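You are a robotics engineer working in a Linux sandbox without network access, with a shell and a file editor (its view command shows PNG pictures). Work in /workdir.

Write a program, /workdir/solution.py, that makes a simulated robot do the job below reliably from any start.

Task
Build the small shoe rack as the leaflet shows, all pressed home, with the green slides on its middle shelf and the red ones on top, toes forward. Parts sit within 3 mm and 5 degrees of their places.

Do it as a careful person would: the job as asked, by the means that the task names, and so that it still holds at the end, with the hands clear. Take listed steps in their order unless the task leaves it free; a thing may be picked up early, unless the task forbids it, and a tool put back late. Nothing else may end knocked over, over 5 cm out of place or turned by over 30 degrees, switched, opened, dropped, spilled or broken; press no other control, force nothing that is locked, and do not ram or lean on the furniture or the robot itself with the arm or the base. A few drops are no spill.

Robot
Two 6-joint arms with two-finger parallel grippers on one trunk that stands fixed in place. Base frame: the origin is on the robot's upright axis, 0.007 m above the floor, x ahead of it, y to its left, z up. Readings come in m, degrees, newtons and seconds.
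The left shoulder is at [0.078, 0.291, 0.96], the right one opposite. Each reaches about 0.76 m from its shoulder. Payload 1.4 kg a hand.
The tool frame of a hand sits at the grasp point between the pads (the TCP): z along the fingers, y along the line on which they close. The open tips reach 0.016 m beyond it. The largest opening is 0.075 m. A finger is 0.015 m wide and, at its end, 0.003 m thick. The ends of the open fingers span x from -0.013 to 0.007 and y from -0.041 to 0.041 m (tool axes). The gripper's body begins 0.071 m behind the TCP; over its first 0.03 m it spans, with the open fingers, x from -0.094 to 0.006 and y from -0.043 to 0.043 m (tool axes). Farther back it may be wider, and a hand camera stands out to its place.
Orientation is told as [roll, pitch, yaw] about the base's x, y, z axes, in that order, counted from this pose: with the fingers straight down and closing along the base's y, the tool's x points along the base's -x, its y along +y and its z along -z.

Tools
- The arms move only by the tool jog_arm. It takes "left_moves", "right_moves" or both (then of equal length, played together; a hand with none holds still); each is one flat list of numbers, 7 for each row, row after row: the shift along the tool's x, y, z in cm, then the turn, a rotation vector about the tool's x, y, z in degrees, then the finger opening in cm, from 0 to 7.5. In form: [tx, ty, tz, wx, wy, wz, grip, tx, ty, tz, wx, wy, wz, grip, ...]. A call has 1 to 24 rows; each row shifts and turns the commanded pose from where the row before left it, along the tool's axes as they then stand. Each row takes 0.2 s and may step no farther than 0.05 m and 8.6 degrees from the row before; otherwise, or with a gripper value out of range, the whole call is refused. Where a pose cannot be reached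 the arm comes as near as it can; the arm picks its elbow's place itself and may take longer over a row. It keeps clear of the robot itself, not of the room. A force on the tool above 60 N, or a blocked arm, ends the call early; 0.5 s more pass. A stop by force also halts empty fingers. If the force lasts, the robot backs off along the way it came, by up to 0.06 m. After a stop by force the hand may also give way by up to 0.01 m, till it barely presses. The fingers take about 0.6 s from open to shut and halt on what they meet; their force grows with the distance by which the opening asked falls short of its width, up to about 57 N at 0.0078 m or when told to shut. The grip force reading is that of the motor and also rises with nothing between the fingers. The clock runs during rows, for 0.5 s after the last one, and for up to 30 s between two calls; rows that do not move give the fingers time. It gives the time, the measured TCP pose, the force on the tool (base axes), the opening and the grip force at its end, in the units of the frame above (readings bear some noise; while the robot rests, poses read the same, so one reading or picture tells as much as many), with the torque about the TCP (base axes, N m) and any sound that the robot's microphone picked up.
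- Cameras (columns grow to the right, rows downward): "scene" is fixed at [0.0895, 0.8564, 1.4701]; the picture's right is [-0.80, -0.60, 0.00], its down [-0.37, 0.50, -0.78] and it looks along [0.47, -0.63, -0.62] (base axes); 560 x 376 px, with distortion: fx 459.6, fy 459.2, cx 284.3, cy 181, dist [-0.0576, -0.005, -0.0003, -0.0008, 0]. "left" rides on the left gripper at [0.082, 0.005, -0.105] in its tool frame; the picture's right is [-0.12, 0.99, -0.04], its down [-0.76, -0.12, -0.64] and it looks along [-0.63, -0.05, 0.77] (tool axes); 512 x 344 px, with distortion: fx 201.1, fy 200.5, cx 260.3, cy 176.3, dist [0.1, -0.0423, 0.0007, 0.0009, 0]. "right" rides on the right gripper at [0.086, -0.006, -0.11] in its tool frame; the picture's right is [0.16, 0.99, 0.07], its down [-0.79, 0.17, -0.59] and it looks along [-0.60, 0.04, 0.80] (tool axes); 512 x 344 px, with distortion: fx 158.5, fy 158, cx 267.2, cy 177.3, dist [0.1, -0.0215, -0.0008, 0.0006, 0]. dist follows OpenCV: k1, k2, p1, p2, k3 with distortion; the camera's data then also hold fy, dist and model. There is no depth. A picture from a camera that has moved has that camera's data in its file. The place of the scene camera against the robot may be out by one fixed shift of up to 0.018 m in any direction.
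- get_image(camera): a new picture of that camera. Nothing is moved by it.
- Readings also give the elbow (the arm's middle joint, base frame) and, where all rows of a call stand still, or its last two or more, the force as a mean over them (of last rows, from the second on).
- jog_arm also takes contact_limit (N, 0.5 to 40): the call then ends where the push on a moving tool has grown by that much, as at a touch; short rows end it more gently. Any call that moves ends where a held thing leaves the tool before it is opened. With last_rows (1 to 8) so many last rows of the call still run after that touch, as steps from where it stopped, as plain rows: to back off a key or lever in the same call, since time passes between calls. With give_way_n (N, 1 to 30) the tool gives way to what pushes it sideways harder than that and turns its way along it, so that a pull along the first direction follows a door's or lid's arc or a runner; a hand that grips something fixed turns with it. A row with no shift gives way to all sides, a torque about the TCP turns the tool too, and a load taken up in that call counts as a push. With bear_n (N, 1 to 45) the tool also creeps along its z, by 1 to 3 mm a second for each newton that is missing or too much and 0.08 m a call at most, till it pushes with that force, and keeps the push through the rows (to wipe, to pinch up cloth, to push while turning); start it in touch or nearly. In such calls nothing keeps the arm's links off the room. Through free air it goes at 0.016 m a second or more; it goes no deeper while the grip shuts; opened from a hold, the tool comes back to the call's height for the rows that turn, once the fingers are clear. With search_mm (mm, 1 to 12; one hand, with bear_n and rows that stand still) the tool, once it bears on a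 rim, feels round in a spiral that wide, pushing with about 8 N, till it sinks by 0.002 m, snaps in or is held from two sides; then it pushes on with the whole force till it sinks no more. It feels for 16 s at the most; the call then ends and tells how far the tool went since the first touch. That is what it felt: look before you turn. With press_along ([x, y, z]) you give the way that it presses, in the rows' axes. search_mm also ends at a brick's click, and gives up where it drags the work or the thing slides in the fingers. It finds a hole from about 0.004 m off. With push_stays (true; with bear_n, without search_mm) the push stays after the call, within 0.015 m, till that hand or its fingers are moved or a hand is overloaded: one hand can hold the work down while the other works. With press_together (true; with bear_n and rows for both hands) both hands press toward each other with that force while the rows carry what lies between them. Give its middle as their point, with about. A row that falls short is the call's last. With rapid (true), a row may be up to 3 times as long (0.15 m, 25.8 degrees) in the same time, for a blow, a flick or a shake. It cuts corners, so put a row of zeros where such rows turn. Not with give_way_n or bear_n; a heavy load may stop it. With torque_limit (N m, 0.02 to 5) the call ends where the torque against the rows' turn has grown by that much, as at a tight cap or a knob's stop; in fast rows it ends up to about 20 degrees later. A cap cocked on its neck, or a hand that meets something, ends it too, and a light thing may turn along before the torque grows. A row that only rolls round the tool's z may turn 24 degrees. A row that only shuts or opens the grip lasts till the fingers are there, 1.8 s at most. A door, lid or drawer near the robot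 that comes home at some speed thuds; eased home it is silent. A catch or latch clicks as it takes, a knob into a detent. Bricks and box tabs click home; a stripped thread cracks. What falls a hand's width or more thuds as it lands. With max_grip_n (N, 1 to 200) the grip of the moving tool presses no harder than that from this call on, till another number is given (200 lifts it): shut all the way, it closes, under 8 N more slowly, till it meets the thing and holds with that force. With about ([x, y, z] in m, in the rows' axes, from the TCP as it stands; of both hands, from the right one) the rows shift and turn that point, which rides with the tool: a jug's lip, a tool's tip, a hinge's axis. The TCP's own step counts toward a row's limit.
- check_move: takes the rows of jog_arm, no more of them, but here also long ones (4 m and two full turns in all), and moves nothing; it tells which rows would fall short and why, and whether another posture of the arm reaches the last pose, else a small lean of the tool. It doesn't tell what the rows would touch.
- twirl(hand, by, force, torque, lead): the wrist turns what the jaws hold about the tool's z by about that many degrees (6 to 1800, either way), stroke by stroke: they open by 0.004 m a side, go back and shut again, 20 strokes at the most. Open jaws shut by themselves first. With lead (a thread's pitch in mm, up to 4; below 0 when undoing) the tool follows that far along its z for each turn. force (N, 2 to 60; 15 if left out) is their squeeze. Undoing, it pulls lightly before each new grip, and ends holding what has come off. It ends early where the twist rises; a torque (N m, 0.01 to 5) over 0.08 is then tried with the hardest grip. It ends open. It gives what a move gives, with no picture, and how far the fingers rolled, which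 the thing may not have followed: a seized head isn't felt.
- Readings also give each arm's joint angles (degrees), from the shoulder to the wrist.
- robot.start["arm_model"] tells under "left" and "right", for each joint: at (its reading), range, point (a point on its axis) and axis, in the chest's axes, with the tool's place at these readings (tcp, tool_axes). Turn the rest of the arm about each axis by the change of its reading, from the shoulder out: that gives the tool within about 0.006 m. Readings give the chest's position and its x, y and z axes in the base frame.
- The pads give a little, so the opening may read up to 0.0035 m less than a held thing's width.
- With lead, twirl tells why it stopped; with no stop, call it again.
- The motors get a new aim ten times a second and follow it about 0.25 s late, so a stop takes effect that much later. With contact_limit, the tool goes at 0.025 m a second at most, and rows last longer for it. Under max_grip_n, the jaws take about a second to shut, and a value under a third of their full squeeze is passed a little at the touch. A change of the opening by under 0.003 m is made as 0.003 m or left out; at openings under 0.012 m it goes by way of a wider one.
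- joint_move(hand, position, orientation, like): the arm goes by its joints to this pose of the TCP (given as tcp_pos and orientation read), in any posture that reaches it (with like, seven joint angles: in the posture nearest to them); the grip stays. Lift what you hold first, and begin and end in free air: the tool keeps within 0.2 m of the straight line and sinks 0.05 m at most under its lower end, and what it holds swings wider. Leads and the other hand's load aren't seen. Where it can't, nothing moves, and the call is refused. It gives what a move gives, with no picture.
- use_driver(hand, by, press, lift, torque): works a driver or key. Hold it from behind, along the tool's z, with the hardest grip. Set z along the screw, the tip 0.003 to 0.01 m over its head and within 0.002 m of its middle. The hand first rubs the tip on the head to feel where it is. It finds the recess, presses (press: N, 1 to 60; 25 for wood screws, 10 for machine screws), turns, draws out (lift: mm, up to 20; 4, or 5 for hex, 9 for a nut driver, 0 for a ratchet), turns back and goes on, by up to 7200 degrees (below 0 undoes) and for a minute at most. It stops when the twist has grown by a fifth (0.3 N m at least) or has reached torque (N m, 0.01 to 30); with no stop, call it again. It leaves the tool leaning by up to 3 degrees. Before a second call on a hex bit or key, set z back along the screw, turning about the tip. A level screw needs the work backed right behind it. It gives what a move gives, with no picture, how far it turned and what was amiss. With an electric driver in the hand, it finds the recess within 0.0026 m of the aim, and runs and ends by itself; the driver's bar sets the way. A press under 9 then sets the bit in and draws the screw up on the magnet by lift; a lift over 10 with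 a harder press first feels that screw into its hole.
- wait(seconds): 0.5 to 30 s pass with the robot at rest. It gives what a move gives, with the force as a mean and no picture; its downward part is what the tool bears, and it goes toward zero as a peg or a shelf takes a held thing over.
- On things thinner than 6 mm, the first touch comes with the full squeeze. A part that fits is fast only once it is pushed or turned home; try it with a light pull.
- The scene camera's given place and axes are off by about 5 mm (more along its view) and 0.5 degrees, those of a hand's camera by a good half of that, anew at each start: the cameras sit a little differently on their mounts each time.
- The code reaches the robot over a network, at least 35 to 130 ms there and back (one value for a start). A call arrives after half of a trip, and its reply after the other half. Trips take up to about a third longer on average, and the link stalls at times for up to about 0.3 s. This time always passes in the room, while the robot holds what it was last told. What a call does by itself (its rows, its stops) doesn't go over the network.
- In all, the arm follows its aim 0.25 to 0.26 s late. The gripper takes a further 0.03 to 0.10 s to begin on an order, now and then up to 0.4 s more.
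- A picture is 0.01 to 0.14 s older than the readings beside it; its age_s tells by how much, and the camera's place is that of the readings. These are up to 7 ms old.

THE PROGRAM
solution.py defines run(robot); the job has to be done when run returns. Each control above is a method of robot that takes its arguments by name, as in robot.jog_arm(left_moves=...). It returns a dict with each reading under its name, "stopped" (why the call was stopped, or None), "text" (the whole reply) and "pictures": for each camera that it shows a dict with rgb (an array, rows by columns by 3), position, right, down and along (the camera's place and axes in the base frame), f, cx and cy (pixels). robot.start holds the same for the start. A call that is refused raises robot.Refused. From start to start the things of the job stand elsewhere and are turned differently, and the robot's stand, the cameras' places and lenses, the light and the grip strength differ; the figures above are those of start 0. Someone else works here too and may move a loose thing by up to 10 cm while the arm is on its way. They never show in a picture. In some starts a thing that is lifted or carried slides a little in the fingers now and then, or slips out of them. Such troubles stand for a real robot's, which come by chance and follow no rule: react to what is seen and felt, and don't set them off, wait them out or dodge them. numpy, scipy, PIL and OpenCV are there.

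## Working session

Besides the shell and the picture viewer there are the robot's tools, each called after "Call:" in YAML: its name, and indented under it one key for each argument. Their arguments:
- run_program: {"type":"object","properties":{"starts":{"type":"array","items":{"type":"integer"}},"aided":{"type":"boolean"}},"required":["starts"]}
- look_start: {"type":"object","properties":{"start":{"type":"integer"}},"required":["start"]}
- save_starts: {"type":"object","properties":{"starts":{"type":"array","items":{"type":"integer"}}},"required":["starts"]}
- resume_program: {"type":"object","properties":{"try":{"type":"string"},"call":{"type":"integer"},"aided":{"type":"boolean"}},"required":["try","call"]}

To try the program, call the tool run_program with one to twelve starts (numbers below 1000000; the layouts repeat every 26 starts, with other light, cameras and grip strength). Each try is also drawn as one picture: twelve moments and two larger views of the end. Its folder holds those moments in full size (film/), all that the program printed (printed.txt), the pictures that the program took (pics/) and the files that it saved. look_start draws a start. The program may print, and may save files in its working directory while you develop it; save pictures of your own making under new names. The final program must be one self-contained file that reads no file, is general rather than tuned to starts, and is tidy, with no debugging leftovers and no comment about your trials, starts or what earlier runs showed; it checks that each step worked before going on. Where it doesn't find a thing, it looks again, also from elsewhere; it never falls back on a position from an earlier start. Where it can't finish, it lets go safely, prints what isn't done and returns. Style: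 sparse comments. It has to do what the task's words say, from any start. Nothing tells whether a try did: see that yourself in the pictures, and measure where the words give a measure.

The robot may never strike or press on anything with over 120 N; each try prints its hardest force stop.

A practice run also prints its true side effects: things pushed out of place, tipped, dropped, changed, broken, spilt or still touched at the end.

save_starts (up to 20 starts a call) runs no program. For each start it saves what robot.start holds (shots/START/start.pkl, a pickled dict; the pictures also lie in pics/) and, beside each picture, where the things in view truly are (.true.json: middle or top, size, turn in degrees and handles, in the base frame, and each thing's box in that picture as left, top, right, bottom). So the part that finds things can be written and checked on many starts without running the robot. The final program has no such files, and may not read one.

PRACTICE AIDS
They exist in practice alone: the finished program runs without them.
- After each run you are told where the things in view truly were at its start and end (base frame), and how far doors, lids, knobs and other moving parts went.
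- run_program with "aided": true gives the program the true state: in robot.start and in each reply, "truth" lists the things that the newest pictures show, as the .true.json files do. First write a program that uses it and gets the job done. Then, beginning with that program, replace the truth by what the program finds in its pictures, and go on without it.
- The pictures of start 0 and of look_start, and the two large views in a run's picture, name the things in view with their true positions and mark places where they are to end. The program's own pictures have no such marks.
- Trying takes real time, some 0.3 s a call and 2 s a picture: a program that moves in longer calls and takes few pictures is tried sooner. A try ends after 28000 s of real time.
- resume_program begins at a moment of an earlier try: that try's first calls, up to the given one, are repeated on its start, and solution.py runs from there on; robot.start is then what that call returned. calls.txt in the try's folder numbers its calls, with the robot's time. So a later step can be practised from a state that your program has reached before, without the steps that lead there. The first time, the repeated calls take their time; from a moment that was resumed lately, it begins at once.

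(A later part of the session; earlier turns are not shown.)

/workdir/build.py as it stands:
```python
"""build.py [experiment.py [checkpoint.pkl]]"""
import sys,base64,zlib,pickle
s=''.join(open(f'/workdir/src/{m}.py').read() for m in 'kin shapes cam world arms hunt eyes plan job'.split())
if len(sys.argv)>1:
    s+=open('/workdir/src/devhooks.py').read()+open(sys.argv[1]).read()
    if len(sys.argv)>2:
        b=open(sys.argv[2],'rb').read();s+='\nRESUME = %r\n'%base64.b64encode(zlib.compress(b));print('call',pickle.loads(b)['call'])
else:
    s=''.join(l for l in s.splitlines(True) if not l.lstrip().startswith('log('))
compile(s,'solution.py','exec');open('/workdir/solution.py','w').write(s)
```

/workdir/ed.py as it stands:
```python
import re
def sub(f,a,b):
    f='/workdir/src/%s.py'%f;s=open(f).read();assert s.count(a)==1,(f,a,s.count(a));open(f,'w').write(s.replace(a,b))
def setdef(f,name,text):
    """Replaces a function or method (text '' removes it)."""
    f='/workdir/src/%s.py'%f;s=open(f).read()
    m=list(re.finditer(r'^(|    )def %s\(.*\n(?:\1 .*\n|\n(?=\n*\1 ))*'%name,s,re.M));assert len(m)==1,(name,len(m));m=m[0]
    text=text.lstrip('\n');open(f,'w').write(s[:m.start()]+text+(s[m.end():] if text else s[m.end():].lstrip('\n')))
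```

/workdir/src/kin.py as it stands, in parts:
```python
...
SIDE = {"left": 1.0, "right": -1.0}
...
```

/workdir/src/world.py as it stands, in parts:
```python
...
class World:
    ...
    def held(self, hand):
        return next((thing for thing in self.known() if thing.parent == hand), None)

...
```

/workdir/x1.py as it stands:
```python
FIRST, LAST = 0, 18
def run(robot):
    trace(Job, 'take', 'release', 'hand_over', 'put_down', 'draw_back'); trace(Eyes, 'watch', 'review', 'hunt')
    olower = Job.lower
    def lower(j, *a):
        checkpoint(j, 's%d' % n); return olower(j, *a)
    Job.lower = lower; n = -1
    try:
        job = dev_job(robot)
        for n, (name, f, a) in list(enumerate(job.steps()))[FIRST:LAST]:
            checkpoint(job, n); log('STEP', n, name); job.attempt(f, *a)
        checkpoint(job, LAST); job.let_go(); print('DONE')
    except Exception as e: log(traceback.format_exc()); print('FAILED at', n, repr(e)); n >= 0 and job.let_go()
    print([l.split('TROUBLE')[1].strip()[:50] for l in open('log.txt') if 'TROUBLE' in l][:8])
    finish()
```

```bash
cd /workdir && python - <<'E'
from ed import sub
sub('job','''        world, arms = self.world, self.arms
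        for hand in SIDE:
            thing = world.held(hand)
            if thing and world.width[hand] < 0.003:
''','''        world, arms, report = self.world, self.arms, self.arms.stopped or ""
        for hand in SIDE:
            thing = world.held(hand)
            if thing and (world.width[hand] < 0.003 or f"({hand} hand): the held thing left" in report):
''')
E
cat src/world.py
```

```text
# ---------------------------------------------------------------- where everything is

ROBOT_BOX = np.array([[-0.25, -0.425, 0.795], [0.165, 0.425, 0.865]])


def spread(mm, deg):
    """Standard deviations of a pose, from millimetres and degrees."""
    return np.r_[np.ones(3) * mm / 1000, np.radians(np.ones(3) * deg)]


class Thing:
    """Its parent is None (the room), a hand or another thing. T is None while its place is unknown."""

    def __init__(self, name, shape, colour=None):
        self.name, self.shape, self.colour = name, shape, colour
        self.parent, self.T, self.fit, self.done, self.girth = None, None, None, False, 0.0

    def placed(self):
        return self.T is not None and (not isinstance(self.parent, Thing) or self.parent.placed())

    def root(self):
        """The thing that this one moves with."""
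        return self.parent.root() if isinstance(self.parent, Thing) and self.shape is not SLIDE else self


class World:
    """A Kalman filter over the things' poses and size, the work's height and the errors of arms and cameras."""

    PLAY = np.array([0.12, 0.1, 0.12, 0.25, 0.3, 0.4, 0.0003, 0.0003, 0.0003])

    def __init__(self, start):
        self.rng = np.random.default_rng(0)
        self.x, self.P, self.at = np.zeros(0), np.zeros((0, 0)), {}
        self.shelves = [Thing("shelf", SHELF, "pale") for _ in range(3)]
        self.slides = [Thing(f"{c} slide", SLIDE, c) for c in ("green", "green", "red", "red")]
        self.tubes = [Thing("tube", TUBE) for _ in BLOCK_HOLES]
        self.block = Thing("tube block", BLOCK, "wood")
        self.things = self.shelves + [self.block] + self.slides + self.tubes
        self.add("size", [1.0], [0.05])
        self.add("floor", [0.75], [0.015])
        self.add("scene", 0, spread(11, 0.7))
        self.q, self.width, self.lens, self.mount = {}, {}, {}, {}
        for hand in SIDE:
            self.add((hand, "joints"), 0, [1.0, 1.0, 1.2, 2.2, 2.2, 3.0])
            self.add((hand, "sag"), [1.0, 1.0, 0.0], [1.0, 1.5, 4.0])
            self.add((hand, "base"), 0, [0.002] * 3)
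            self.add((hand, "tool"), 0, spread(2, 1))
            self.add((hand, "mount"), 0, spread(2.5, 0.35))
            self.add((hand, "play"), 0, self.PLAY)
            self.lens[hand] = View(hand, start["pictures"][hand])
            self.mount[hand] = inv(read_pose(start, hand)) @ self.lens[hand].T
        self.lens["scene"] = View("scene", start["pictures"]["scene"])
        for thing in self.things:
            self.add(thing, 0, np.zeros(6))
        for tube, hole in zip(self.tubes, BLOCK_HOLES):
            self.put(tube, self.block, shift(*hole), spread([0.6, 0.6, 0.4], 0.5))
        self.fences, self.ground = [(np.eye(4), ROBOT_BOX)], None
        self.read(start)

    # -- the filter

    def add(self, key, mean, sigma):
        self.at[key] = slice(len(self.x), len(self.x) + len(sigma))
        self.x, self.P = np.pad(self.x, (0, len(sigma))), np.pad(self.P, (0, len(sigma)))
        self.renew(key, sigma)
        self.x[self.at[key]] = mean

    def renew(self, key, sigma, kept=0.0):
        at, kept = self.at[key], kept * np.ones(len(sigma))
        self.x[at] *= kept
        self.P[at] *= kept[:, None]
        self.P[:, at] *= kept
        self.P[at, at] += np.diag(np.square(sigma) * (1 - kept ** 2))

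    def get(self, key, X=None):
        return (self.x if X is None else X)[..., self.at[key]]

    def linear(self, value, x):
        values = value(x + 1e-6 * np.eye(len(x) + 1, len(x), -1))
        return values[0], (values[1:] - values[0]).T / 1e-6

    def doubt(self, value):
        H = self.linear(value, self.x)[1]
        return H @ self.P @ H.T

    def fuse(self, value, info, pull=0.0):
        """Takes in a measurement of value(x), given as its information matrix and vector."""
        x = self.x
        for _ in range(2):
            seen, H = self.linear(value, x)
            PH = self.P @ H.T
            gain = PH @ inv(np.eye(len(H)) + info @ H @ PH)
            x = self.x + gain @ (pull - info @ (seen + H @ (self.x - x)))
        P = self.P - gain @ info @ PH.T
        self.x, self.P = x, (P + P.T) / 2

    def assume(self, residual, sigma):
        self.fuse(residual, np.diag(1 / np.square(sigma)))

    def read(self, reply):
        for hand in SIDE:
            q = inverse(hand, read_pose(reply, hand))[0]
            moved = np.abs(q - self.q.get(hand, q))
            backlash = (np.minimum(moved, 0.1) / self.PLAY[:6]) ** 2 / 2
            self.renew((hand, "play"), self.PLAY, np.exp(-np.r_[moved / 3 + backlash, [moved.max() / 20] * 3]))
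            self.q[hand], self.width[hand] = q, reply[hand + "_width"]

    # -- poses, for the estimate or for a stack X of states

    @property
    def size(self):
        return self.get("size")[0]

    @property
    def floor(self):
        return self.get("floor")[0]

    def hand(self, hand, X=None, q=None):
        q = self.q[hand] if q is None else q
        T, joints, axes = forward(hand, q)
        weight_at = (T[..., None, :3, 3] + 2 * joints[..., 4:5, :]) / 3
        levers = -np.cross(axes, weight_at - joints)[..., 1:4, 2]
        play = self.get((hand, "play"), X)
        q = q + self.get((hand, "joints"), X) + play[..., :6] + (self.get((hand, "sag"), X) * levers) @ np.eye(3, 6, 1)
        base = pose(np.eye(3), self.get((hand, "base"), X) + play[..., 6:])
        return base @ forward(hand, q)[0] @ twist(self.get((hand, "tool"), X))

    def joints_for(self, hand, goal):
        """Joint readings at which the hand truly has this pose, and the room that they leave."""
        q, room = inverse(hand, goal)
        for _ in range(2):
            q, room = inverse(hand, goal @ inv(self.hand(hand, q=q)) @ forward(hand, q)[0])
        return q, room

    def camera(self, camera, X=None, q=None):
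        if camera == "scene":
            return self.lens[camera].T @ twist(self.get(camera, X))
        return self.hand(camera, X, q) @ self.on_hand(camera, X)

    def on_hand(self, hand, X=None):
        return self.mount[hand] @ twist(self.get((hand, "mount"), X))

    def place(self, thing, X=None):
        if thing is None:
            return np.eye(4)
        if thing in SIDE:
            return self.hand(thing, X)
        return self.within(thing.parent, thing.T @ twist(self.get(thing, X)), X)

    def within(self, parent, T, X=None):
        """Pose in the room of a pose in a parent; in a thing it is given at the nominal size."""
        return self.place(parent, X) @ (scaled(T, self.get("size", X)) if isinstance(parent, Thing) else T)

    def relative(self, thing, parent, X=None):
        T = inv(self.place(parent, X)) @ self.place(thing, X)
        return scaled(T, 1 / self.get("size", X)) if isinstance(parent, Thing) else T

    def outline(self, thing):
        return apply(self.place(thing), thing.shape.points * self.size)

    def put(self, thing, parent, T, sigma):
        thing.parent, thing.T = parent, T
        self.renew(thing, sigma)

    def attach(self, thing, parent):
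        T, at = self.relative(thing, parent), self.at[thing]
        F = np.eye(len(self.x))
        F[at] = self.linear(lambda X: untwist(inv(T) @ self.relative(thing, parent, X)), self.x)[1]
        self.x[at], self.P = 0, F @ self.P @ F.T
        thing.parent, thing.T = parent, T

    def loosen(self, thing, sigma, frame=None):
        """The thing may have moved by so much, in the axes of frame and about its origin."""
        A = np.eye(4) if frame is None else inv(self.place(thing)) @ frame
        G = np.kron(np.eye(2), A[:3, :3])
        G[:3, 3:] = np.cross(A[:3, 3], A[:3, :3].T).T
        thing.T = thing.T @ twist(self.get(thing))
        self.x[self.at[thing]] = 0
        self.P[self.at[thing], self.at[thing]] += G * np.square(sigma) @ G.T

    def stir(self, thing, mm, deg):
        """The thing may have slid: any way in a hand, else along what it lies on."""
        if thing.parent in SIDE:
            self.loosen(thing, spread([mm, mm / 3, mm], [deg, 1.5 * deg, deg]), self.hand(thing.parent))
        else:
            self.loosen(thing, spread([mm, mm, mm / 10], [deg / 6, deg / 6, deg]), shift(*self.place(thing)[:3, 3]))

    def swings(self, thing):
        """Turns about the line between the pads by which a held thing may have swung down."""
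        x, _, z = apply(thing.T, thing.shape.middle * self.size)
        down = -self.hand(thing.parent)[2, :3]
        most = wrap(np.degrees(np.arctan2(down[0], down[2]) - np.arctan2(x, z)))
        return np.sign(most) * np.arange(30, min(abs(most), 90) + 10, 25)

    def rest(self, thing, lying, level):
        """The thing lies on the work as in this pose: level on the mat, or perhaps partly off it."""
        def residual(X):
            T = self.place(thing, X)
            return np.c_[T[:, 2, 3:] - self.get("floor", X) - lying[2, 3] * self.get("size", X), T[:, :2, :3] @ lying[2, :3]]
        self.assume(residual, (spread(0.4, 0.2) if level else spread(2.5, 1.2))[2:5])

    def vagueness(self, thing):
        """How far off a thing's place beside the first shelf may be."""
        return np.sqrt(np.trace(self.doubt(lambda X: self.relative(thing, self.shelves[0], X)[:, :3, 3])) / 3 + 1e-12)

    def known(self):
        return [thing for thing in self.things if thing.placed()]

    def snapshot(self, thing):
        return thing.parent, thing.T, self.x.copy(), self.P.copy()

    def restore(self, thing, snapshot):
        thing.parent, thing.T, self.x, self.P = *snapshot[:2], snapshot[2].copy(), snapshot[3].copy()

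    def fallen(self):
        return [tube for tube in self.tubes if tube.parent is None]

    def held(self, hand):
        return next((thing for thing in self.known() if thing.parent == hand), None)

    # -- what stands in the way

    def mark_out(self):
        """Notes where the work surely bears, and fences off what lies behind and beside the things."""
        self.ground = np.vstack([apply(self.place(thing), box_corners(*thing.shape.boxes[0])[::2] * self.size / 2)[:, :2]
                                 for thing in self.known() if thing.parent is None])
        frame = self.place(self.shelves[0]) @ self.facing(self.shelves[0])
        points = apply(inv(frame), np.vstack([self.outline(thing) for thing in self.known()]))
        right, back = points.max(0)[:2] + [0.12, 0.03]
        self.fences += [(frame, np.array([[-2, back, -1], [2, 2, 0.25]])), (frame, np.array([[right, -2, -1], [2, 2, 2]])),
                        (frame, np.array([[-2, back + 0.12, -1], [2, 2, 2]]))]

    def ground_spots(self, n):
        """Up to n spots where the work surely bears."""
        hull, spots = cv2.convexHull(np.float32(self.ground)), self.rng.uniform(self.ground.min(0), self.ground.max(0), (n, 2))
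        return np.array([[*spot, self.floor] for spot in spots if cv2.pointPolygonTest(hull, tuple(spot), False) > 0])

    def facing(self, shelf):
        """The turn that makes a shelf's y point away from the robot."""
        return pose(rz(0 if self.place(shelf)[0, 1] > 0 else 180))

    def boxes(self, skip=(), solid=True):
        """Frames and corners of the fences' and things' boxes. If solid, a fitted shelf fills the room under it."""
        pairs = list(self.fences)
        for thing in self.known():
            if thing not in skip:
                under = STOREY * (solid and thing.shape is SHELF and isinstance(thing.parent, Thing))
                pairs += zip(itertools.repeat(self.place(thing)), (thing.shape.boxes - [under * UP, 0 * UP]) * self.size)
        return inv(np.array([T for T, _ in pairs])), np.array([box for _, box in pairs])

    def top(self, P):
        """The height of the shelf, block or work under each point."""
        heights = np.full(P.shape[:-1], self.floor)
        for thing in filter(Thing.placed, self.shelves + [self.block]):
            corner = thing.shape.points.max(0) * self.size
            local = apply(inv(self.place(thing)), P)
            over = (np.abs(local[..., :2]) < corner[:2]).all(-1) & (local[..., 2] > corner[2])
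            heights = np.maximum(heights, over * (P[..., 2] - local[..., 2] + corner[2]))
        return heights

    def borne(self, T):
        """Whether there is something to lie on close under a pose."""
        return T[2, 3] - self.top(T[:3, 3] + ring(0.02, 0.01)).max() < 0.045

    def roofed(self, thing):
        """Whether part of a thing lies under a shelf, or nearly."""
        P = self.outline(thing) + ring(0.006, 0)[:, None]
        return (self.top(P + UP) > P[..., 2] + 0.05).any()

    def balls(self, hand, q=None, width=None):
        """Centres and radii of the balls of a hand and its arm."""
        q = self.q[hand] if q is None else q
        own = hand_balls(self.width[hand] if width is None else width, self.mount[hand][:3, 3])
        centres, radii = link_balls(*forward(hand, q)[1:])
        return np.concatenate([apply(self.hand(hand, q=q), own[:, :3]), centres], -2), np.r_[own[:, 3], radii]

    def screens(self, camera, skip=()):
        """The boxes and balls that can hide something from a camera."""
        frames, boxes = (a[len(self.fences):] for a in self.boxes(skip, False))
        balls = [self.balls(hand) for hand in SIDE if hand != camera]
        return (frames, boxes + [[-0.002, -0.002, 0], [0.002, 0.002, 0]],
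                np.vstack([c for c, _ in balls]), np.concatenate([r for _, r in balls]) + 0.007)

    def obstacles(self, hand, skip=(), solid=True):
        return (*self.boxes(skip, solid), self.floor), self.balls(OTHER[hand])

    # -- looking

    def view(self, camera, picture):
        view = View(camera, picture)
        if camera != "scene":
            self.mask_hand(view)
        return view

    def mask_hand(self, view):
        view.cover([apply(inv(self.on_hand(view.camera)), piece) for piece in hand_pieces(self.width[view.camera])])

    def take(self, fit, seen, prior):
        self.fuse(seen, inv(fit.spread) - inv(prior), np.linalg.solve(fit.spread, fit.shift))

    def see_fingers(self, view):
        hand, edges = view.camera, finger_edges(self.width[view.camera])
        T = inv(self.on_hand(hand))

        def seen(X):
            return untwist(inv(self.on_hand(hand, X) @ T))

        prior = self.doubt(seen)
        fit = Fit(view, -view.soft.max(2), T, prior, lambda _: edges, np.zeros(6))
        if fit.share > 0.6:
            self.take(fit, seen, prior)

    def match(self, view, thing):
        """The best fit of a thing near where it should be; None if too little of it can be seen."""
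        def in_camera(X=None):
            return scaled(inv(self.camera(view.camera, X)) @ self.place(thing, X), 1 / self.get("size", X))

        def visible_edges(at):
            shown, whole = [], 0
            for n, (part, A, screens) in enumerate(parts):
                edges = part.shape.edges(inv(at @ A)[:3, 3], squash)
                edges = np.c_[apply(A, edges[:, :3]), edges[:, 3:9] @ np.kron(np.eye(2), A[:3, :3].T), edges[:, 9], [n] * len(edges)]
                whole += len(edges)
                edges = edges[view.shows(apply(at, edges[:, :3]))[1]]
                shown.append(edges[~hidden(camera[:3, 3], apply(camera, apply(at, edges[:, :3]) * self.size), *screens)])
            edges = np.vstack(shown)
            edges = edges[(edge_frame(view, at, edges)[2] * edges[:, 6:9]).sum(1) * shape.inset > 0.55]
            return edges if len(edges) > min(0.3 * whole, 70 * len(parts) ** 0.6) else edges[:0]

        shape, T, camera = thing.shape, in_camera(), self.camera(view.camera)
        squash = self.width[thing.parent] / thing.girth if thing.parent in SIDE and shape is SLIDE else 1.0
        parts = [(part, self.relative(part, thing), self.screens(view.camera, [part]))
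                 for part in self.things if part is thing or part.parent is thing is self.block]
        edges = visible_edges(T)
        if not len(edges):
            return None
        image = view.tinted(None if shape is BLOCK else thing.colour)

        def seen(X):
            return untwist(inv(T) @ in_camera(X))

        prior = self.doubt(seen) + np.diag(spread(0.01, 0.005) ** 2)
        J = np.c_[edges[:, 6:9], np.cross(edges[:, :3], edges[:, 6:9])]
        blur = np.sqrt(((J @ prior) * J).sum(1).mean()) / shape.inset
        starts = likely_shifts(view, image, T, prior, blur, edges, shape.inset, self.rng)
        fits = [Fit(view, image, T, prior, visible_edges, start, thing.colour in VIVID) for start in starts]
        for fit in fits:
            for met in (fit.met[fit.edges[:, 10] == n] for n in range(len(parts)) if fit.count):
                fit.share = min(fit.share, 0.25 + (met.sum() + 8) / (len(met) + 8))
        fit = max(fits, key=lambda fit: fit.count * fit.share)
        bare = thing.parent is None and not any(other.parent is thing for other in self.things)
        if shape is SHELF and bare and 0.55 < fit.share < 0.9:
            # The slots repeat, so a fit that is off by one of them meets many edges, too.
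            rivals = [Fit(view, image, fit.pose @ shift(*way * step), prior, visible_edges, np.zeros(6))
                      for step in np.diag(SLOT_PITCH) for way in (1, -1)]
            fit.share *= not any(rival.share > fit.share + 0.05 and rival.count > 0.7 * fit.count for rival in rivals)
        fit.seen, fit.prior, fit.blur = seen, prior, blur
        return fit

    def locate(self, view, thing):
        """True if the thing was seen about where expected, False if not, None if that place can't be seen."""
        fit = self.match(view, thing)
        if fit is None:
            return None
        if fit.share < (0.8 if fit.blur > 2 else 0.6) or fit.surprise > 6 or colour_share(view, thing, fit) < 0.5:
            return None if fit.washed_out > 0.3 else False
        self.take(fit, fit.seen, fit.prior)
        thing.fit = fit
        return True

    def regauge(self, view, thing):
        """Tells whether a hand's camera missed a thing only because the arm is farther off than usual."""
        before, at = self.P.copy(), self.at[view.camera, "play"]
        self.P[at, at] += np.diag(4 * self.PLAY) ** 2
        fit = self.match(view, thing)
        if fit and fit.share > 0.8 and self.locate(view, thing):
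            return True
        self.P = before
        return False

    def see_foot(self, views, tube):
        """Moves a held tube along its axis to where its even colour ends in the pictures; tells whether that was far."""
        T, shifts, score = self.place(tube), np.arange(-0.03, 0.03, 0.001), 0
        way = UP * np.sign(TUBE_LENGTH / 2 - (inv(T) @ self.hand(tube.parent))[2, 3])
        for view in views:
            camera = self.camera(view.camera)
            edges = TUBE.edges(apply(inv(T), camera[:3, 3]) / self.size)
            P = apply(T, edges[np.argsort(edges[:, 6:9] @ way)[-5:], :3] * self.size + shifts[:, None, None] * way)
            uv, shown = view.shows(apply(inv(camera), P))
            shown = shown.all(1) & ~hidden(camera[:3, 3], P.mean(1), *self.screens(view.camera, [tube]))
            colour = sample(view.tinted(None), uv).mean(1)
            change = np.tanh(length(colour[4:] - colour[:-4]) / 50)
            before = np.r_[np.ones(5), np.maximum.accumulate(change)[:-5]]
            score = score + (change - 2 * np.maximum(before - 0.15, 0)) * (np.convolve(~shown, np.ones(11), "same") == 0)[2:-2]
        slip = shifts[2 + np.argmax(score - 0.3 * np.tanh(np.abs(shifts[2:-2]) / 0.006))]
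        if abs(slip) > 0.0025:
            tube.T = tube.T @ shift(*slip * way)
        return abs(slip) > 0.0025

    def candidates(self, view, thing, lying, count=4):
        """Poses, turned from `lying` about the upright, at which the thing's outline shows in a plan view."""
        edges = thing.shape.edges(apply(inv(lying), 9 * UP))
        top = apply(lying, edges[:, :3] * self.size)[:, 2].mean()
        cell, corner = 0.003, np.array([0.1, -0.75])
        ground = np.dstack([*(np.mgrid[:260, :510] * cell + corner[:, None, None]), np.full((260, 510), top)])
        uv, ok = view.shows(apply(inv(self.camera(view.camera)), ground))
        ok = np.float32(ok)
        plan = sample(view.tinted(thing.colour or "pale"), uv) * ok
        plan = np.tanh((plan - cv2.GaussianBlur(plan, (0, 0), 4) / (cv2.GaussianBlur(ok, (0, 0), 4) + 1e-6)) / 25) * ok
        yaws = np.arange(0, 360, 15) if thing.shape is SLIDE else np.arange(0, 180, 4)
        scores = []
        for yaw in yaws:
            R, stencil = (rz(yaw) @ lying[:3, :3])[:2], np.zeros((131, 131), np.float32)
            for way in (-1, 1):
                at = np.int32(np.round((edges[:, :3] + way * thing.shape.inset * edges[:, 6:9]) @ R.T * self.size / cell))
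                np.add.at(stencil, tuple(np.clip(at.T + 65, 0, 130)), -way / len(edges))
            scores.append(cv2.filter2D(plan, -1, stencil, borderType=cv2.BORDER_CONSTANT))
        best, turn, found = np.max(scores, 0), np.argmax(scores, 0), []
        for _ in range(count):
            i, j = np.unravel_index(best.argmax(), best.shape)
            found.append(pose(rz(yaws[turn[i, j]]), [*ground[i, j, :2], 0]) @ lying)
            cv2.circle(best, (int(j), int(i)), 14, -9, -1)
        return found

    def search(self, view, thing, ways):
        """Looks for a thing all over a picture. A way is how it may lie: its turn and height over the work."""
        before, best = self.snapshot(thing), None
        slide, was = thing.shape is SLIDE, yaw_of(self.place(thing)) if thing.placed() else 0
        for lying in ways:
            metric = shift(z=self.floor) @ scaled(lying, self.size)
            for T, turn in itertools.product(self.candidates(view, thing, metric), (0, 180)):
                if not (self.borne(T) if slide else -90 <= wrap(yaw_of(T) + turn - was) < 90):
                    continue
                self.put(thing, None, pose(rz(turn) @ T[:3, :3], T[:3, 3]), spread([30 if thing is self.block else 9, 9, 9], 9 if slide else 3))
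                if self.ground is None or not slide:
                    self.rest(thing, lying, self.ground is None and thing.shape is not SHELF)
                fit = None if self.overlaps(thing) else self.match(view, thing)
                if fit and fit.share > 0.8 and colour_share(view, thing, fit) > 0.7:
                    self.loosen(thing, spread([100, 100, 0], [0, 0, 45]), shift(*T[:3, 3]))
                    self.take(fit, fit.seen, fit.prior)
                    merit = fit.count * fit.share ** 4
                    if not self.overlaps(thing) and (best is None or merit > best[0]):
                        best, thing.fit = (merit, self.snapshot(thing)), fit
                self.restore(thing, before)
        if best:
            self.restore(thing, best[1])
        return bool(best)

    def overlaps(self, thing):
        core = apply(self.place(thing), (thing.shape.points + thing.shape.middle) / 2 * self.size)
        frames, boxes = self.boxes([other for other in self.things if thing in (other, other.parent, other.root())], False)
        inside = apply(frames, core)
        return ((inside > boxes[:, :1]) & (inside < boxes[:, 1:])).all(2).any(0).mean() > 0.15


def colour_of(view, thing, fit):
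    """Red over green and blue over green, as logarithms, just inside the edges."""
    uv = view.project(apply(fit.pose, fit.edges[:, :3] - thing.shape.inset * fit.edges[:, 6:9]))[0]
    logs = np.log(sample(view.soft, uv) + 5)
    return logs[:, ::2] - logs[:, 1:2]


def colour_share(view, thing, fit):
    red, blue = colour_of(view, thing, fit).T
    test = {"green": (red < -0.2) & (blue < -0.15), "red": red > 0.5, "wood": (red - blue > 0.1) | (fit.edges[:, 10] > 0)}
    return np.mean(test.get(thing.colour, True))


def hidden(eye, P, frames, boxes, centres, radii):
    """Whether boxes or balls lie between eye (one, or one for each point) and the points P."""
    eye = np.atleast_2d(eye)
    a = apply(frames, eye)
    step = apply(frames, P) - a + 1e-12
    t0, t1 = (boxes[:, :1] - a) / step, (boxes[:, 1:] - a) / step
    near, far = np.minimum(t0, t1).max(2), np.maximum(t0, t1).min(2)
    ray, to_ball = P - eye, centres[:, None] - eye
    t = np.clip((to_ball * ray).sum(2) / (ray * ray).sum(1), 0, 1)
    return ((near < far) & (near < 1) & (far > 0)).any(0) | (length(to_ball - t[..., None] * ray) < radii[:, None]).any(0)


def box_distance(P, box):
    d = np.abs(P - box.mean(0)) - (box[1] - box[0]) / 2
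    return length(np.maximum(d, 0)) + np.minimum(d.max(-1), 0)


def clearance(P, radii, frames, boxes, floor):
    """Least distance of each set of balls (P, radii) from boxes and from the work's top, up to about 0.05 m."""
    flat = np.float32(P.reshape(-1, 3))
    room = np.minimum(flat[:, 2] - floor, 0.1)
    for T, box in zip(np.float32(frames), np.float32(boxes)):
        local = T[:3, :3] @ flat.T + T[:3, 3:]
        near = np.flatnonzero(((local > box[0, :, None] - 0.1) & (local < box[1, :, None] + 0.1)).all(0))
        room[near] = np.minimum(room[near], box_distance(local[:, near].T, box))
    return (room.reshape(P.shape[:-1]) - radii).min(-1)


def self_distance(P, radii, upper_arm):
    """Least distance of each set of balls from the arms' bases and from an upper arm."""
    start, way = upper_arm[..., :1, :], upper_arm[..., -1:, :] - upper_arm[..., :1, :]
    t = np.clip(((P - start) * way).sum(-1) / (way * way).sum(-1), 0, 1)
    from_base = np.maximum(np.abs(P) - arm_base("left"), [-1, -1, 0])
    return (np.minimum(length(P - start - t[..., None] * way) - 0.042, length(from_base) - 0.067) - radii).min(-1)


def ball_distance(P, radii, centres, other_radii):
    P, centres = np.float32(P), np.float32(centres)
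    square = (P * P).sum(-1)[..., None] - 2 * P @ centres.T + (centres * centres).sum(1)
    return ((np.sqrt(np.abs(square)) - np.float32(other_radii)).min(-1) - radii).min(-1)
```

```bash
cd /workdir && python build.py x1.py && rm -f runs/048*/v*.pkl runs/049*/v*.pkl && df -h . | tail -1
```

```text
/dev/vda        252G   39G   43G  48% /
```

Call:
run_program:
  starts: [203,204,205,206,207,234,235,236,237,238]
  aided: true

```text
start 203: the program ran to its end; ended at 1176 s after 891 calls; force stops 0; side effects: none; picture: runs/054_start203/film.png
truly, at the start (base frame, m): small blue shelf middle [0.434, 0.135, 0.758], turned -74.0 degrees; small green slide middle [0.187, 0.508, 0.769], turned -180.0 degrees; small green slide middle [0.562, -0.217, 0.769], turned 17.0 degrees; small red slide middle [0.385, -0.266, 0.769], turned 2.0 degrees; small red slide middle [0.364, 0.524, 0.769], turned 7.0 degrees; small cream shelf middle [0.327, 0.383, 0.758], turned 8.0 degrees; small pink shelf middle [0.438, -0.117, 0.758], turned -166.0 degrees; short tube middle [0.322, -0.005, 0.814], turned 11.0 degrees; short tube middle [0.274, -0.016, 0.814], turned 59.0 degrees; short tube middle [0.306, 0.065, 0.814], turned -100.0 degrees; short tube middle [0.258, 0.054, 0.814], turned -168.0 degrees; short tube middle [0.29, 0.135, 0.814], turned 118.0 degrees; short tube middle [0.242, 0.124, 0.814], turned 68.0 degrees; short tube middle [0.274, 0.205, 0.814], turned 158.0 degrees; short tube middle [0.226, 0.194, 0.814], turned -108.0 degrees; tube block middle [0.274, 0.095, 0.756], turned 103.0 degrees
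truly, at the end (base frame, m): small blue shelf middle [0.432, 0.135, 0.758], turned -74.0 degrees; small green slide middle [0.416, 0.191, 0.934], turned -164.0 degrees; small green slide middle [0.447, 0.079, 0.934], turned -164.0 degrees; small red slide middle [0.447, 0.079, 1.067], turned -164.0 degrees; small red slide middle [0.415, 0.189, 1.067], turned -164.0 degrees; small cream shelf middle [0.432, 0.135, 0.892], turned -74.0 degrees; small pink shelf middle [0.432, 0.135, 1.026], turned -74.0 degrees; short tube middle [0.408, -0.019, 0.961], turned -46.0 degrees; short tube middle [0.332, 0.253, 0.961], turned 172.0 degrees; short tube middle [0.456, 0.288, 0.961], turned -21.0 degrees; short tube middle [0.533, 0.016, 0.961], turned -135.0 degrees; short tube middle [0.408, -0.019, 0.827], turned -135.0 degrees; short tube middle [0.332, 0.254, 0.827], turned 11.0 degrees; short tube middle [0.532, 0.015, 0.827], turned -123.0 degrees; short tube middle [0.456, 0.288, 0.827], turned 1.0 degrees
DONE
["the green slide isn't seen where it should be", "the green slide isn't seen where it should be", 'the green slide lies off its place']
cpu 168 MB 459

start 204: the program ran to its end; ended at 1096 s after 889 calls; force stops 0; side effects: none; picture: runs/054_start204/film.png
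truly, at the start (base frame, m): small blue shelf middle [0.455, 0.172, 0.766], turned -80.0 degrees; small green slide middle [0.302, 0.546, 0.776], turned -158.0 degrees; small green slide middle [0.436, -0.224, 0.776], turned 27.0 degrees; small red slide middle [0.577, -0.178, 0.776], turned -143.0 degrees; small red slide middle [0.447, 0.588, 0.776], turned 8.0 degrees; small cream shelf middle [0.359, 0.426, 0.766], turned -163.0 degrees; small pink shelf middle [0.484, -0.069, 0.766], turned -167.0 degrees; short tube middle [0.363, 0.04, 0.819], turned 134.0 degrees; short tube middle [0.316, 0.032, 0.819], turned 149.0 degrees; short tube middle [0.351, 0.107, 0.819], turned -59.0 degrees; short tube middle [0.305, 0.1, 0.819], turned 131.0 degrees; short tube middle [0.34, 0.175, 0.819], turned -179.0 degrees; short tube middle [0.294, 0.167, 0.819], turned -142.0 degrees; short tube middle [0.329, 0.243, 0.819], turned 120.0 degrees; short tube middle [0.283, 0.235, 0.819], turned 93.0 degrees; tube block middle [0.323, 0.137, 0.764], turned 99.0 degrees
truly, at the end (base frame, m): small blue shelf middle [0.456, 0.171, 0.766], turned -80.0 degrees; small green slide middle [0.465, 0.117, 0.933], turned -170.0 degrees; small green slide middle [0.445, 0.226, 0.933], turned -170.0 degrees; small red slide middle [0.465, 0.117, 1.06], turned -170.0 degrees; small red slide middle [0.446, 0.226, 1.06], turned -170.0 degrees; small cream shelf middle [0.456, 0.171, 0.893], turned 99.0 degrees; small pink shelf middle [0.456, 0.171, 1.021], turned -81.0 degrees; short tube middle [0.418, 0.028, 0.958], turned 164.0 degrees; short tube middle [0.495, 0.315, 0.958], turned -74.0 degrees; short tube middle [0.539, 0.048, 0.958], turned 146.0 degrees; short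 tube middle [0.418, 0.028, 0.831], turned 121.0 degrees; short tube middle [0.494, 0.315, 0.831], turned -136.0 degrees; short tube middle [0.539, 0.048, 0.831], turned 93.0 degrees; tube block middle [0.328, 0.135, 0.764], turned 99.0 degrees; rack board middle [0.434, 0.176, 0.745], turned -79.0 degrees
DONE
['a move ended early: stopped in row 6 (left hand): ', 'the green slide lies off its place', 'the green slide lies off its place', 'the red slide lies off its place']
cpu 158 MB 450

start 205: the program ran to its end; ended at 1039 s after 786 calls; force stops 0; side effects: none; picture: runs/054_start205/film.png
truly, at the start (base frame, m): small blue shelf middle [0.537, 0.07, 0.774], turned -97.0 degrees; small green slide middle [0.539, -0.299, 0.785], turned -10.0 degrees; small green slide middle [0.338, -0.291, 0.785], turned 175.0 degrees; small red slide middle [0.438, 0.471, 0.785], turned -175.0 degrees; small red slide middle [0.631, 0.44, 0.785], turned 154.0 degrees; small cream shelf middle [0.513, 0.321, 0.774], turned 173.0 degrees; small pink shelf middle [0.453, -0.166, 0.774], turned 173.0 degrees; short tube middle [0.348, 0.187, 0.831], turned -6.0 degrees; short tube middle [0.398, 0.187, 0.831], turned -153.0 degrees; short tube middle [0.348, 0.115, 0.831], turned -95.0 degrees; short tube middle [0.398, 0.114, 0.831], turned -88.0 degrees; short tube middle [0.348, 0.042, 0.831], turned -23.0 degrees; short tube middle [0.397, 0.042, 0.831], turned -7.0 degrees; short tube middle [0.347, -0.031, 0.831], turned 44.0 degrees; short tube middle [0.397, -0.031, 0.831], turned -14.0 degrees; tube block middle [0.373, 0.078, 0.772], turned -90.0 degrees
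truly, at the end (base frame, m): small blue shelf middle [0.543, 0.067, 0.774], turned -94.0 degrees; small green slide middle [0.546, 0.126, 0.951], turned 176.0 degrees; small green slide middle [0.539, 0.009, 0.951], turned 176.0 degrees; small red slide middle [0.538, 0.009, 1.086], turned 176.0 degrees; small red slide middle [0.547, 0.125, 1.086], turned 175.0 degrees; small cream shelf middle [0.543, 0.067, 0.909], turned -94.0 degrees; small pink shelf middle [0.543, 0.067, 1.044], turned -94.0 degrees; short tube middle [0.598, -0.08, 0.843], turned 9.0 degrees; short tube middle [0.619, 0.205, 0.843], turned -97.0 degrees; short tube middle [0.489, 0.215, 0.843], turned -102.0 degrees; short tube middle [0.468, -0.071, 0.843], turned -77.0 degrees; short tube middle [0.489, 0.214, 0.978], turned 63.0 degrees; short tube middle [0.619, 0.205, 0.978], turned 18.0 degrees; short tube middle [0.598, -0.08, 0.978], turned 26.0 degrees; short tube middle [0.468, -0.071, 0.978], turned -33.0 degrees
DONE
[]
cpu 132 MB 439

start 206: the program ran to its end; ended at 70 s after 30 calls; force stops 0; side effects: none; picture: runs/054_start206/film.png
truly, at the start (base frame, m): small blue shelf middle [0.468, 0.116, 0.775], turned 83.0 degrees; small green slide middle [0.282, -0.264, 0.785], turned 6.0 degrees; small green slide middle [0.5, 0.516, 0.785], turned 5.0 degrees; small red slide middle [0.43, -0.271, 0.785], turned -169.0 degrees; small red slide middle [0.35, 0.515, 0.785], turned 41.0 degrees; small cream shelf middle [0.418, 0.379, 0.775], turned -172.0 degrees; small pink shelf middle [0.374, -0.127, 0.775], turned 173.0 degrees; short tube middle [0.298, 0.015, 0.83], turned 97.0 degrees; short tube middle [0.251, 0.026, 0.83],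 turned -1.0 degrees; short tube middle [0.313, 0.085, 0.83], turned 145.0 degrees; short tube middle [0.265, 0.095, 0.83], turned -171.0 degrees; short tube middle [0.328, 0.155, 0.83], turned 40.0 degrees; short tube middle [0.28, 0.165, 0.83], turned -22.0 degrees; short tube middle [0.343, 0.225, 0.83], turned 35.0 degrees; short tube middle [0.295, 0.235, 0.83], turned 155.0 degrees; tube block middle [0.297, 0.125, 0.773], turned 78.0 degrees
truly, at the end (base frame, m): small blue shelf middle [0.468, 0.116, 0.775], turned 83.0 degrees; small green slide middle [0.282, -0.264, 0.785], turned 6.0 degrees; small green slide middle [0.5, 0.516, 0.785], turned 5.0 degrees; small red slide middle [0.43, -0.271, 0.785], turned -169.0 degrees; small red slide middle [0.35, 0.515, 0.785], turned 41.0 degrees; small cream shelf middle [0.418, 0.379, 0.775], turned -172.0 degrees; small pink shelf middle [0.374, -0.127, 0.775], turned 173.0 degrees; short tube middle [0.298, 0.015, 0.83], turned 97.0 degrees; short tube middle [0.251, 0.026, 0.83], turned -1.0 degrees; short tube middle [0.313, 0.085, 0.83], turned 145.0 degrees; short tube middle [0.265, 0.095, 0.83], turned -171.0 degrees; short tube middle [0.328, 0.155, 0.83], turned 40.0 degrees; short tube middle [0.28, 0.165, 0.83], turned -22.0 degrees; short tube middle [0.343, 0.225, 0.83], turned 35.0 degrees; short tube middle [0.295, 0.235, 0.83], turned 155.0 degrees; rack leaflet middle [0.746, 0.323, 0.871], turned -94.0 degrees
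FAILED at -1 Trouble('not found: tube block, tube')
[]
cpu 47 MB 239

start 207: the program ran to its end; ended at 1163 s after 856 calls; force stops 0; side effects: none; picture: runs/054_start207/film.png
truly, at the start (base frame, m): small blue shelf middle [0.516, 0.111, 0.769], turned -106.0 degrees; small green slide middle [0.344, 0.522, 0.779], turned -180.0 degrees; small green slide middle [0.584, 0.494, 0.779], turned 14.0 degrees; small red slide middle [0.384, -0.286, 0.779], turned 8.0 degrees; small red slide middle [0.545, -0.288, 0.779], turned 167.0 degrees; small cream shelf middle [0.486, -0.151, 0.769], turned 1.0 degrees; small pink shelf middle [0.49, 0.364, 0.769], turned 176.0 degrees; short tube middle [0.367, 0.024, 0.824], turned 83.0 degrees; short tube middle [0.319, 0.027, 0.824], turned 158.0 degrees; short tube middle [0.371, 0.095, 0.824], turned -112.0 degrees; short tube middle [0.323, 0.097, 0.824], turned 150.0 degrees; short tube middle [0.375, 0.165, 0.824], turned -141.0 degrees; short tube middle [0.327, 0.168, 0.824], turned -129.0 degrees; short tube middle [0.379, 0.235, 0.824], turned 49.0 degrees; short tube middle [0.331, 0.238, 0.824], turned -11.0 degrees; tube block middle [0.349, 0.131, 0.767], turned 87.0 degrees
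truly, at the end (base frame, m): small blue shelf middle [0.519, 0.104, 0.769], turned -105.0 degrees; small green slide middle [0.504, 0.05, 0.941], turned 165.0 degrees; small green slide middle [0.533, 0.158, 0.941], turned 166.0 degrees; small red slide middle [0.533, 0.159, 1.072], turned 166.0 degrees; small red slide middle [0.504, 0.048, 1.072], turned 165.0 degrees; small cream shelf middle [0.519, 0.104, 0.9], turned 75.0 degrees; small pink shelf middle [0.519, 0.104, 1.031], turned 75.0 degrees; short tube middle [0.615, 0.221, 0.836], turned -170.0 degrees; short tube middle [0.544, -0.047, 0.836], turned 102.0 degrees; short tube middle [0.422, -0.014, 0.836], turned 176.0 degrees; short tube middle [0.545, -0.047, 0.967], turned 124.0 degrees; short tube middle [0.493, 0.254, 0.836], turned 163.0 degrees; short tube middle [0.615, 0.222, 0.967], turned -20.0 degrees; short tube middle [0.493, 0.254, 0.967], turned 82.0 degrees; short tube middle [0.422, -0.014, 0.967], turned -7.0 degrees; tube block middle [0.351, 0.131, 0.767], turned 86.0 degrees
DONE
['the green slide lies off its place', 'the green slide lies off its place']
cpu 215 MB 424

start 234: the program ran to its end; ended at 1016 s after 781 calls; force stops 0; side effects: none; picture: runs/054_start234/film.png
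truly, at the start (base frame, m): small blue shelf middle [0.548, 0.076, 0.759], turned -88.0 degrees; small green slide middle [0.398, 0.409, 0.769], turned 28.0 degrees; small green slide middle [0.543, 0.46, 0.769], turned -178.0 degrees; small red slide middle [0.446, -0.339, 0.769], turned 9.0 degrees; small red slide middle [0.615, -0.324, 0.769], turned 12.0 degrees; small cream shelf middle [0.532, -0.167, 0.759], turned 0.0 degrees; small pink shelf middle [0.466, 0.303, 0.759], turned -165.0 degrees; short tube middle [0.405, -0.053, 0.811], turned 18.0 degrees; short tube middle [0.359, -0.055, 0.811], turned 171.0 degrees; short tube middle [0.402, 0.014, 0.811], turned 82.0 degrees; short tube middle [0.356, 0.012, 0.811], turned -16.0 degrees; short tube middle [0.399, 0.081, 0.811], turned -179.0 degrees; short tube middle [0.353, 0.079, 0.811], turned 3.0 degrees; short tube middle [0.396, 0.148, 0.811], turned -175.0 degrees; short tube middle [0.35, 0.146, 0.811], turned -59.0 degrees; tube block middle [0.378, 0.046, 0.757], turned 93.0 degrees
truly, at the end (base frame, m): small blue shelf middle [0.548, 0.074, 0.759], turned -88.0 degrees; small green slide middle [0.545, 0.128, 0.922], turned -177.0 degrees; small green slide middle [0.549, 0.021, 0.922], turned -177.0 degrees; small red slide middle [0.549, 0.021, 1.047], turned -177.0 degrees; small red slide middle [0.545, 0.128, 1.047], turned -177.0 degrees; small cream shelf middle [0.548, 0.074, 0.884], turned -87.0 degrees; small pink shelf middle [0.548, 0.074, 1.009], turned 93.0 degrees; short tube middle [0.614, -0.055, 0.823], turned -43.0 degrees; short tube middle [0.493, -0.061, 0.823], turned 125.0 degrees; short tube middle [0.602, 0.209, 0.823], turned -173.0 degrees; short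 tube middle [0.494, -0.061, 0.948], turned -62.0 degrees; short tube middle [0.482, 0.204, 0.823], turned -164.0 degrees; short tube middle [0.481, 0.204, 0.948], turned 93.0 degrees; short tube middle [0.614, -0.055, 0.948], turned 125.0 degrees; short tube middle [0.602, 0.209, 0.948], turned 16.0 degrees
DONE
["the red slide isn't seen where it should be"]
cpu 153 MB 439

start 235: the program ran to its end; ended at 1114 s after 881 calls; force stops 0; side effects: none; picture: runs/054_start235/film.png
truly, at the start (base frame, m): small blue shelf middle [0.575, 0.02, 0.762], turned -112.0 degrees; small green slide middle [0.519, 0.422, 0.772], turned 8.0 degrees; small green slide middle [0.567, -0.358, 0.772], turned 155.0 degrees; small red slide middle [0.7, 0.388, 0.772], turned 173.0 degrees; small red slide middle [0.41, -0.319, 0.772], turned 16.0 degrees; small cream shelf middle [0.579, 0.269, 0.762], turned -9.0 degrees; small pink shelf middle [0.532, -0.217, 0.762], turned -18.0 degrees; short tube middle [0.467, 0.157, 0.815], turned -175.0 degrees; short tube middle [0.51, 0.14, 0.815], turned 137.0 degrees; short tube middle [0.442, 0.094, 0.815], turned 102.0 degrees; short tube middle [0.485, 0.077, 0.815], turned 43.0 degrees; short tube middle [0.417, 0.031, 0.815], turned 92.0 degrees; short tube middle [0.46, 0.014, 0.815], turned 175.0 degrees; short tube middle [0.392, -0.032, 0.815], turned 71.0 degrees; short tube middle [0.435, -0.049, 0.815], turned 85.0 degrees; tube block middle [0.451, 0.054, 0.76], turned -112.0 degrees
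truly, at the end (base frame, m): small blue shelf middle [0.57, 0.018, 0.762], turned -113.0 degrees; small green slide middle [0.591, 0.069, 0.927], turned 157.0 degrees; small green slide middle [0.548, -0.03, 0.927], turned 156.0 degrees; small red slide middle [0.591, 0.07, 1.052], turned 156.0 degrees; small red slide middle [0.55, -0.031, 1.052], turned 157.0 degrees; small cream shelf middle [0.57, 0.018, 0.888], turned -113.0 degrees; small pink shelf middle [0.57, 0.018, 1.013], turned 67.0 degrees; short tube middle [0.679, 0.116, 0.826], turned -135.0 degrees; short tube middle [0.568, 0.164, 0.826], turned -179.0 degrees; short tube middle [0.573, -0.128, 0.826], turned 67.0 degrees; short tube middle [0.679, 0.116, 0.952], turned 11.0 degrees; short tube middle [0.462, -0.079, 0.826], turned 105.0 degrees; short tube middle [0.568, 0.164, 0.952], turned 158.0 degrees; short tube middle [0.573, -0.128, 0.952], turned 40.0 degrees; short tube middle [0.462, -0.08, 0.952], turned 143.0 degrees
DONE
['the green slide lies off its place', 'the green slide lies off its place']
cpu 158 MB 450

start 236: the program ran to its end; ended at 1074 s after 850 calls; force stops 0; side effects: none; picture: runs/054_start236/film.png
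truly, at the start (base frame, m): small blue shelf middle [0.568, -0.034, 0.763], turned -93.0 degrees; small green slide middle [0.398, -0.421, 0.775], turned 7.0 degrees; small green slide middle [0.559, -0.445, 0.775], turned -162.0 degrees; small red slide middle [0.461, 0.385, 0.775], turned -139.0 degrees; small red slide middle [0.592, 0.37, 0.775], turned 12.0 degrees; small cream shelf middle [0.484, 0.224, 0.763], turned 4.0 degrees; small pink shelf middle [0.446, -0.292, 0.758], turned -180.0 degrees; short tube middle [0.421, -0.15, 0.822], turned -12.0 degrees; short tube middle [0.37, -0.15, 0.822], turned 81.0 degrees; short tube middle [0.422, -0.075, 0.822], turned -69.0 degrees; short tube middle [0.37, -0.074, 0.822], turned -57.0 degrees; short tube middle [0.423, 0.0, 0.822], turned -10.0 degrees; short tube middle [0.371, 0.001, 0.822], turned 33.0 degrees; short tube middle [0.424, 0.076, 0.822], turned -135.0 degrees; short tube middle [0.372, 0.076, 0.822], turned -146.0 degrees; tube block middle [0.397, -0.037, 0.761], turned 89.0 degrees
truly, at the end (base frame, m): small blue shelf middle [0.563, -0.035, 0.763], turned -94.0 degrees; small green slide middle [0.561, -0.094, 0.947], turned 177.0 degrees; small green slide middle [0.568, 0.025, 0.947], turned 175.0 degrees; small red slide middle [0.566, 0.025, 1.087], turned 177.0 degrees; small red slide middle [0.558, -0.094, 1.087], turned 176.0 degrees; small cream shelf middle [0.563, -0.035, 0.904], turned -94.0 degrees; small pink shelf middle [0.563, -0.035, 1.044], turned -94.0 degrees; short tube middle [0.486, -0.179, 0.976], turned -74.0 degrees; short tube middle [0.621, -0.187, 0.976], turned 49.0 degrees; short tube middle [0.505, 0.118, 0.976], turned -12.0 degrees; short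 tube middle [0.486, -0.179, 0.835], turned -30.0 degrees; short tube middle [0.64, 0.109, 0.976], turned 1.0 degrees; short tube middle [0.621, -0.187, 0.835], turned -30.0 degrees; short tube middle [0.64, 0.109, 0.835], turned -49.0 degrees; short tube middle [0.505, 0.118, 0.835], turned -60.0 degrees; tube block middle [0.4, -0.037, 0.761], turned 89.0 degrees
DONE
['the green slide lies off its place']
cpu 152 MB 424

start 237: the program ran to its end; ended at 1213 s after 894 calls; force stops 0; side effects: none; picture: runs/054_start237/film.png
truly, at the start (base frame, m): small blue shelf middle [0.536, 0.178, 0.76], turned -82.0 degrees; small green slide middle [0.513, 0.577, 0.771], turned 5.0 degrees; small green slide middle [0.606, -0.2, 0.771], turned 1.0 degrees; small red slide middle [0.439, -0.227, 0.771], turned 1.0 degrees; small red slide middle [0.335, 0.549, 0.771], turned 5.0 degrees; small cream shelf middle [0.384, 0.426, 0.755], turned 7.0 degrees; small pink shelf middle [0.517, -0.077, 0.76], turned 7.0 degrees; short tube middle [0.41, 0.044, 0.819], turned 139.0 degrees; short tube middle [0.358, 0.042, 0.819], turned 84.0 degrees; short tube middle [0.407, 0.119, 0.819], turned 147.0 degrees; short tube middle [0.356, 0.118, 0.819], turned -152.0 degrees; short tube middle [0.405, 0.195, 0.819], turned 158.0 degrees; short tube middle [0.353, 0.193, 0.819], turned -136.0 degrees; short tube middle [0.402, 0.27, 0.819], turned -106.0 degrees; short tube middle [0.351, 0.268, 0.819], turned -6.0 degrees; tube block middle [0.38, 0.156, 0.758], turned 92.0 degrees
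truly, at the end (base frame, m): small blue shelf middle [0.533, 0.183, 0.76], turned -83.0 degrees; small green slide middle [0.542, 0.123, 0.943], turned -172.0 degrees; small green slide middle [0.524, 0.242, 0.943], turned -172.0 degrees; small red slide middle [0.524, 0.243, 1.083], turned -172.0 degrees; small red slide middle [0.542, 0.122, 1.083], turned -172.0 degrees; small cream shelf middle [0.533, 0.183, 0.9], turned -82.0 degrees; small pink shelf middle [0.533, 0.183, 1.04], turned 98.0 degrees; short tube middle [0.447, 0.32, 0.972], turned 130.0 degrees; short tube middle [0.486, 0.027, 0.972], turned 104.0 degrees; short tube middle [0.581, 0.338, 0.972], turned -175.0 degrees; short tube middle [0.62, 0.045, 0.972], turned -146.0 degrees; short tube middle [0.486, 0.027, 0.832], turned -152.0 degrees; short tube middle [0.447, 0.32, 0.832], turned 171.0 degrees; short tube middle [0.581, 0.338, 0.832], turned -87.0 degrees; short tube middle [0.619, 0.045, 0.832], turned 45.0 degrees; tube block middle [0.382, 0.156, 0.758], turned 92.0 degrees
DONE
['the green slide lies off its place', 'the red slide lies off its place']
cpu 153 MB 419

start 238: the program ran to its end; ended at 1147 s after 918 calls; force stops 0; side effects: none; picture: runs/054_start238/film.png
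truly, at the start (base frame, m): small blue shelf middle [0.597, 0.027, 0.772], turned -93.0 degrees; small green slide middle [0.497, 0.421, 0.782], turned 20.0 degrees; small green slide middle [0.583, -0.37, 0.782], turned -26.0 degrees; small red slide middle [0.436, -0.361, 0.782], turned -15.0 degrees; small red slide middle [0.668, 0.406, 0.782], turned -171.0 degrees; small cream shelf middle [0.533, -0.21, 0.772], turned -3.0 degrees; small pink shelf middle [0.592, 0.272, 0.772], turned -176.0 degrees; short tube middle [0.45, -0.081, 0.827], turned -48.0 degrees; short tube middle [0.402, -0.076, 0.827], turned 36.0 degrees; short tube middle [0.456, -0.011, 0.827], turned 125.0 degrees; short tube middle [0.408, -0.006, 0.827], turned -21.0 degrees; short tube middle [0.463, 0.059, 0.827], turned 8.0 degrees; short tube middle [0.415, 0.063, 0.827], turned -116.0 degrees; short tube middle [0.47, 0.129, 0.827], turned 24.0 degrees; short tube middle [0.422, 0.133, 0.827], turned -103.0 degrees; tube block middle [0.436, 0.026, 0.77], turned 85.0 degrees
truly, at the end (base frame, m): small blue shelf middle [0.59, 0.023, 0.772], turned -93.0 degrees; small green slide middle [0.593, 0.077, 0.943], turned 176.0 degrees; small green slide middle [0.586, -0.033, 0.943], turned 177.0 degrees; small red slide middle [0.592, 0.079, 1.074], turned 177.0 degrees; small red slide middle [0.586, -0.034, 1.074], turned 177.0 degrees; small cream shelf middle [0.59, 0.023, 0.903], turned 87.0 degrees; small pink shelf middle [0.59, 0.023, 1.033], turned 87.0 degrees; short tube middle [0.644, -0.119, 0.839], turned -151.0 degrees; short tube middle [0.66, 0.157, 0.839], turned 68.0 degrees; short tube middle [0.519, -0.112, 0.839], turned 97.0 degrees; short tube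 middle [0.645, -0.119, 0.969], turned -49.0 degrees; short tube middle [0.535, 0.164, 0.839], turned 54.0 degrees; short tube middle [0.519, -0.112, 0.969], turned 157.0 degrees; short tube middle [0.534, 0.164, 0.969], turned 86.0 degrees; short tube middle [0.66, 0.157, 0.969], turned -100.0 degrees
DONE
[]
cpu 160 MB 412
```

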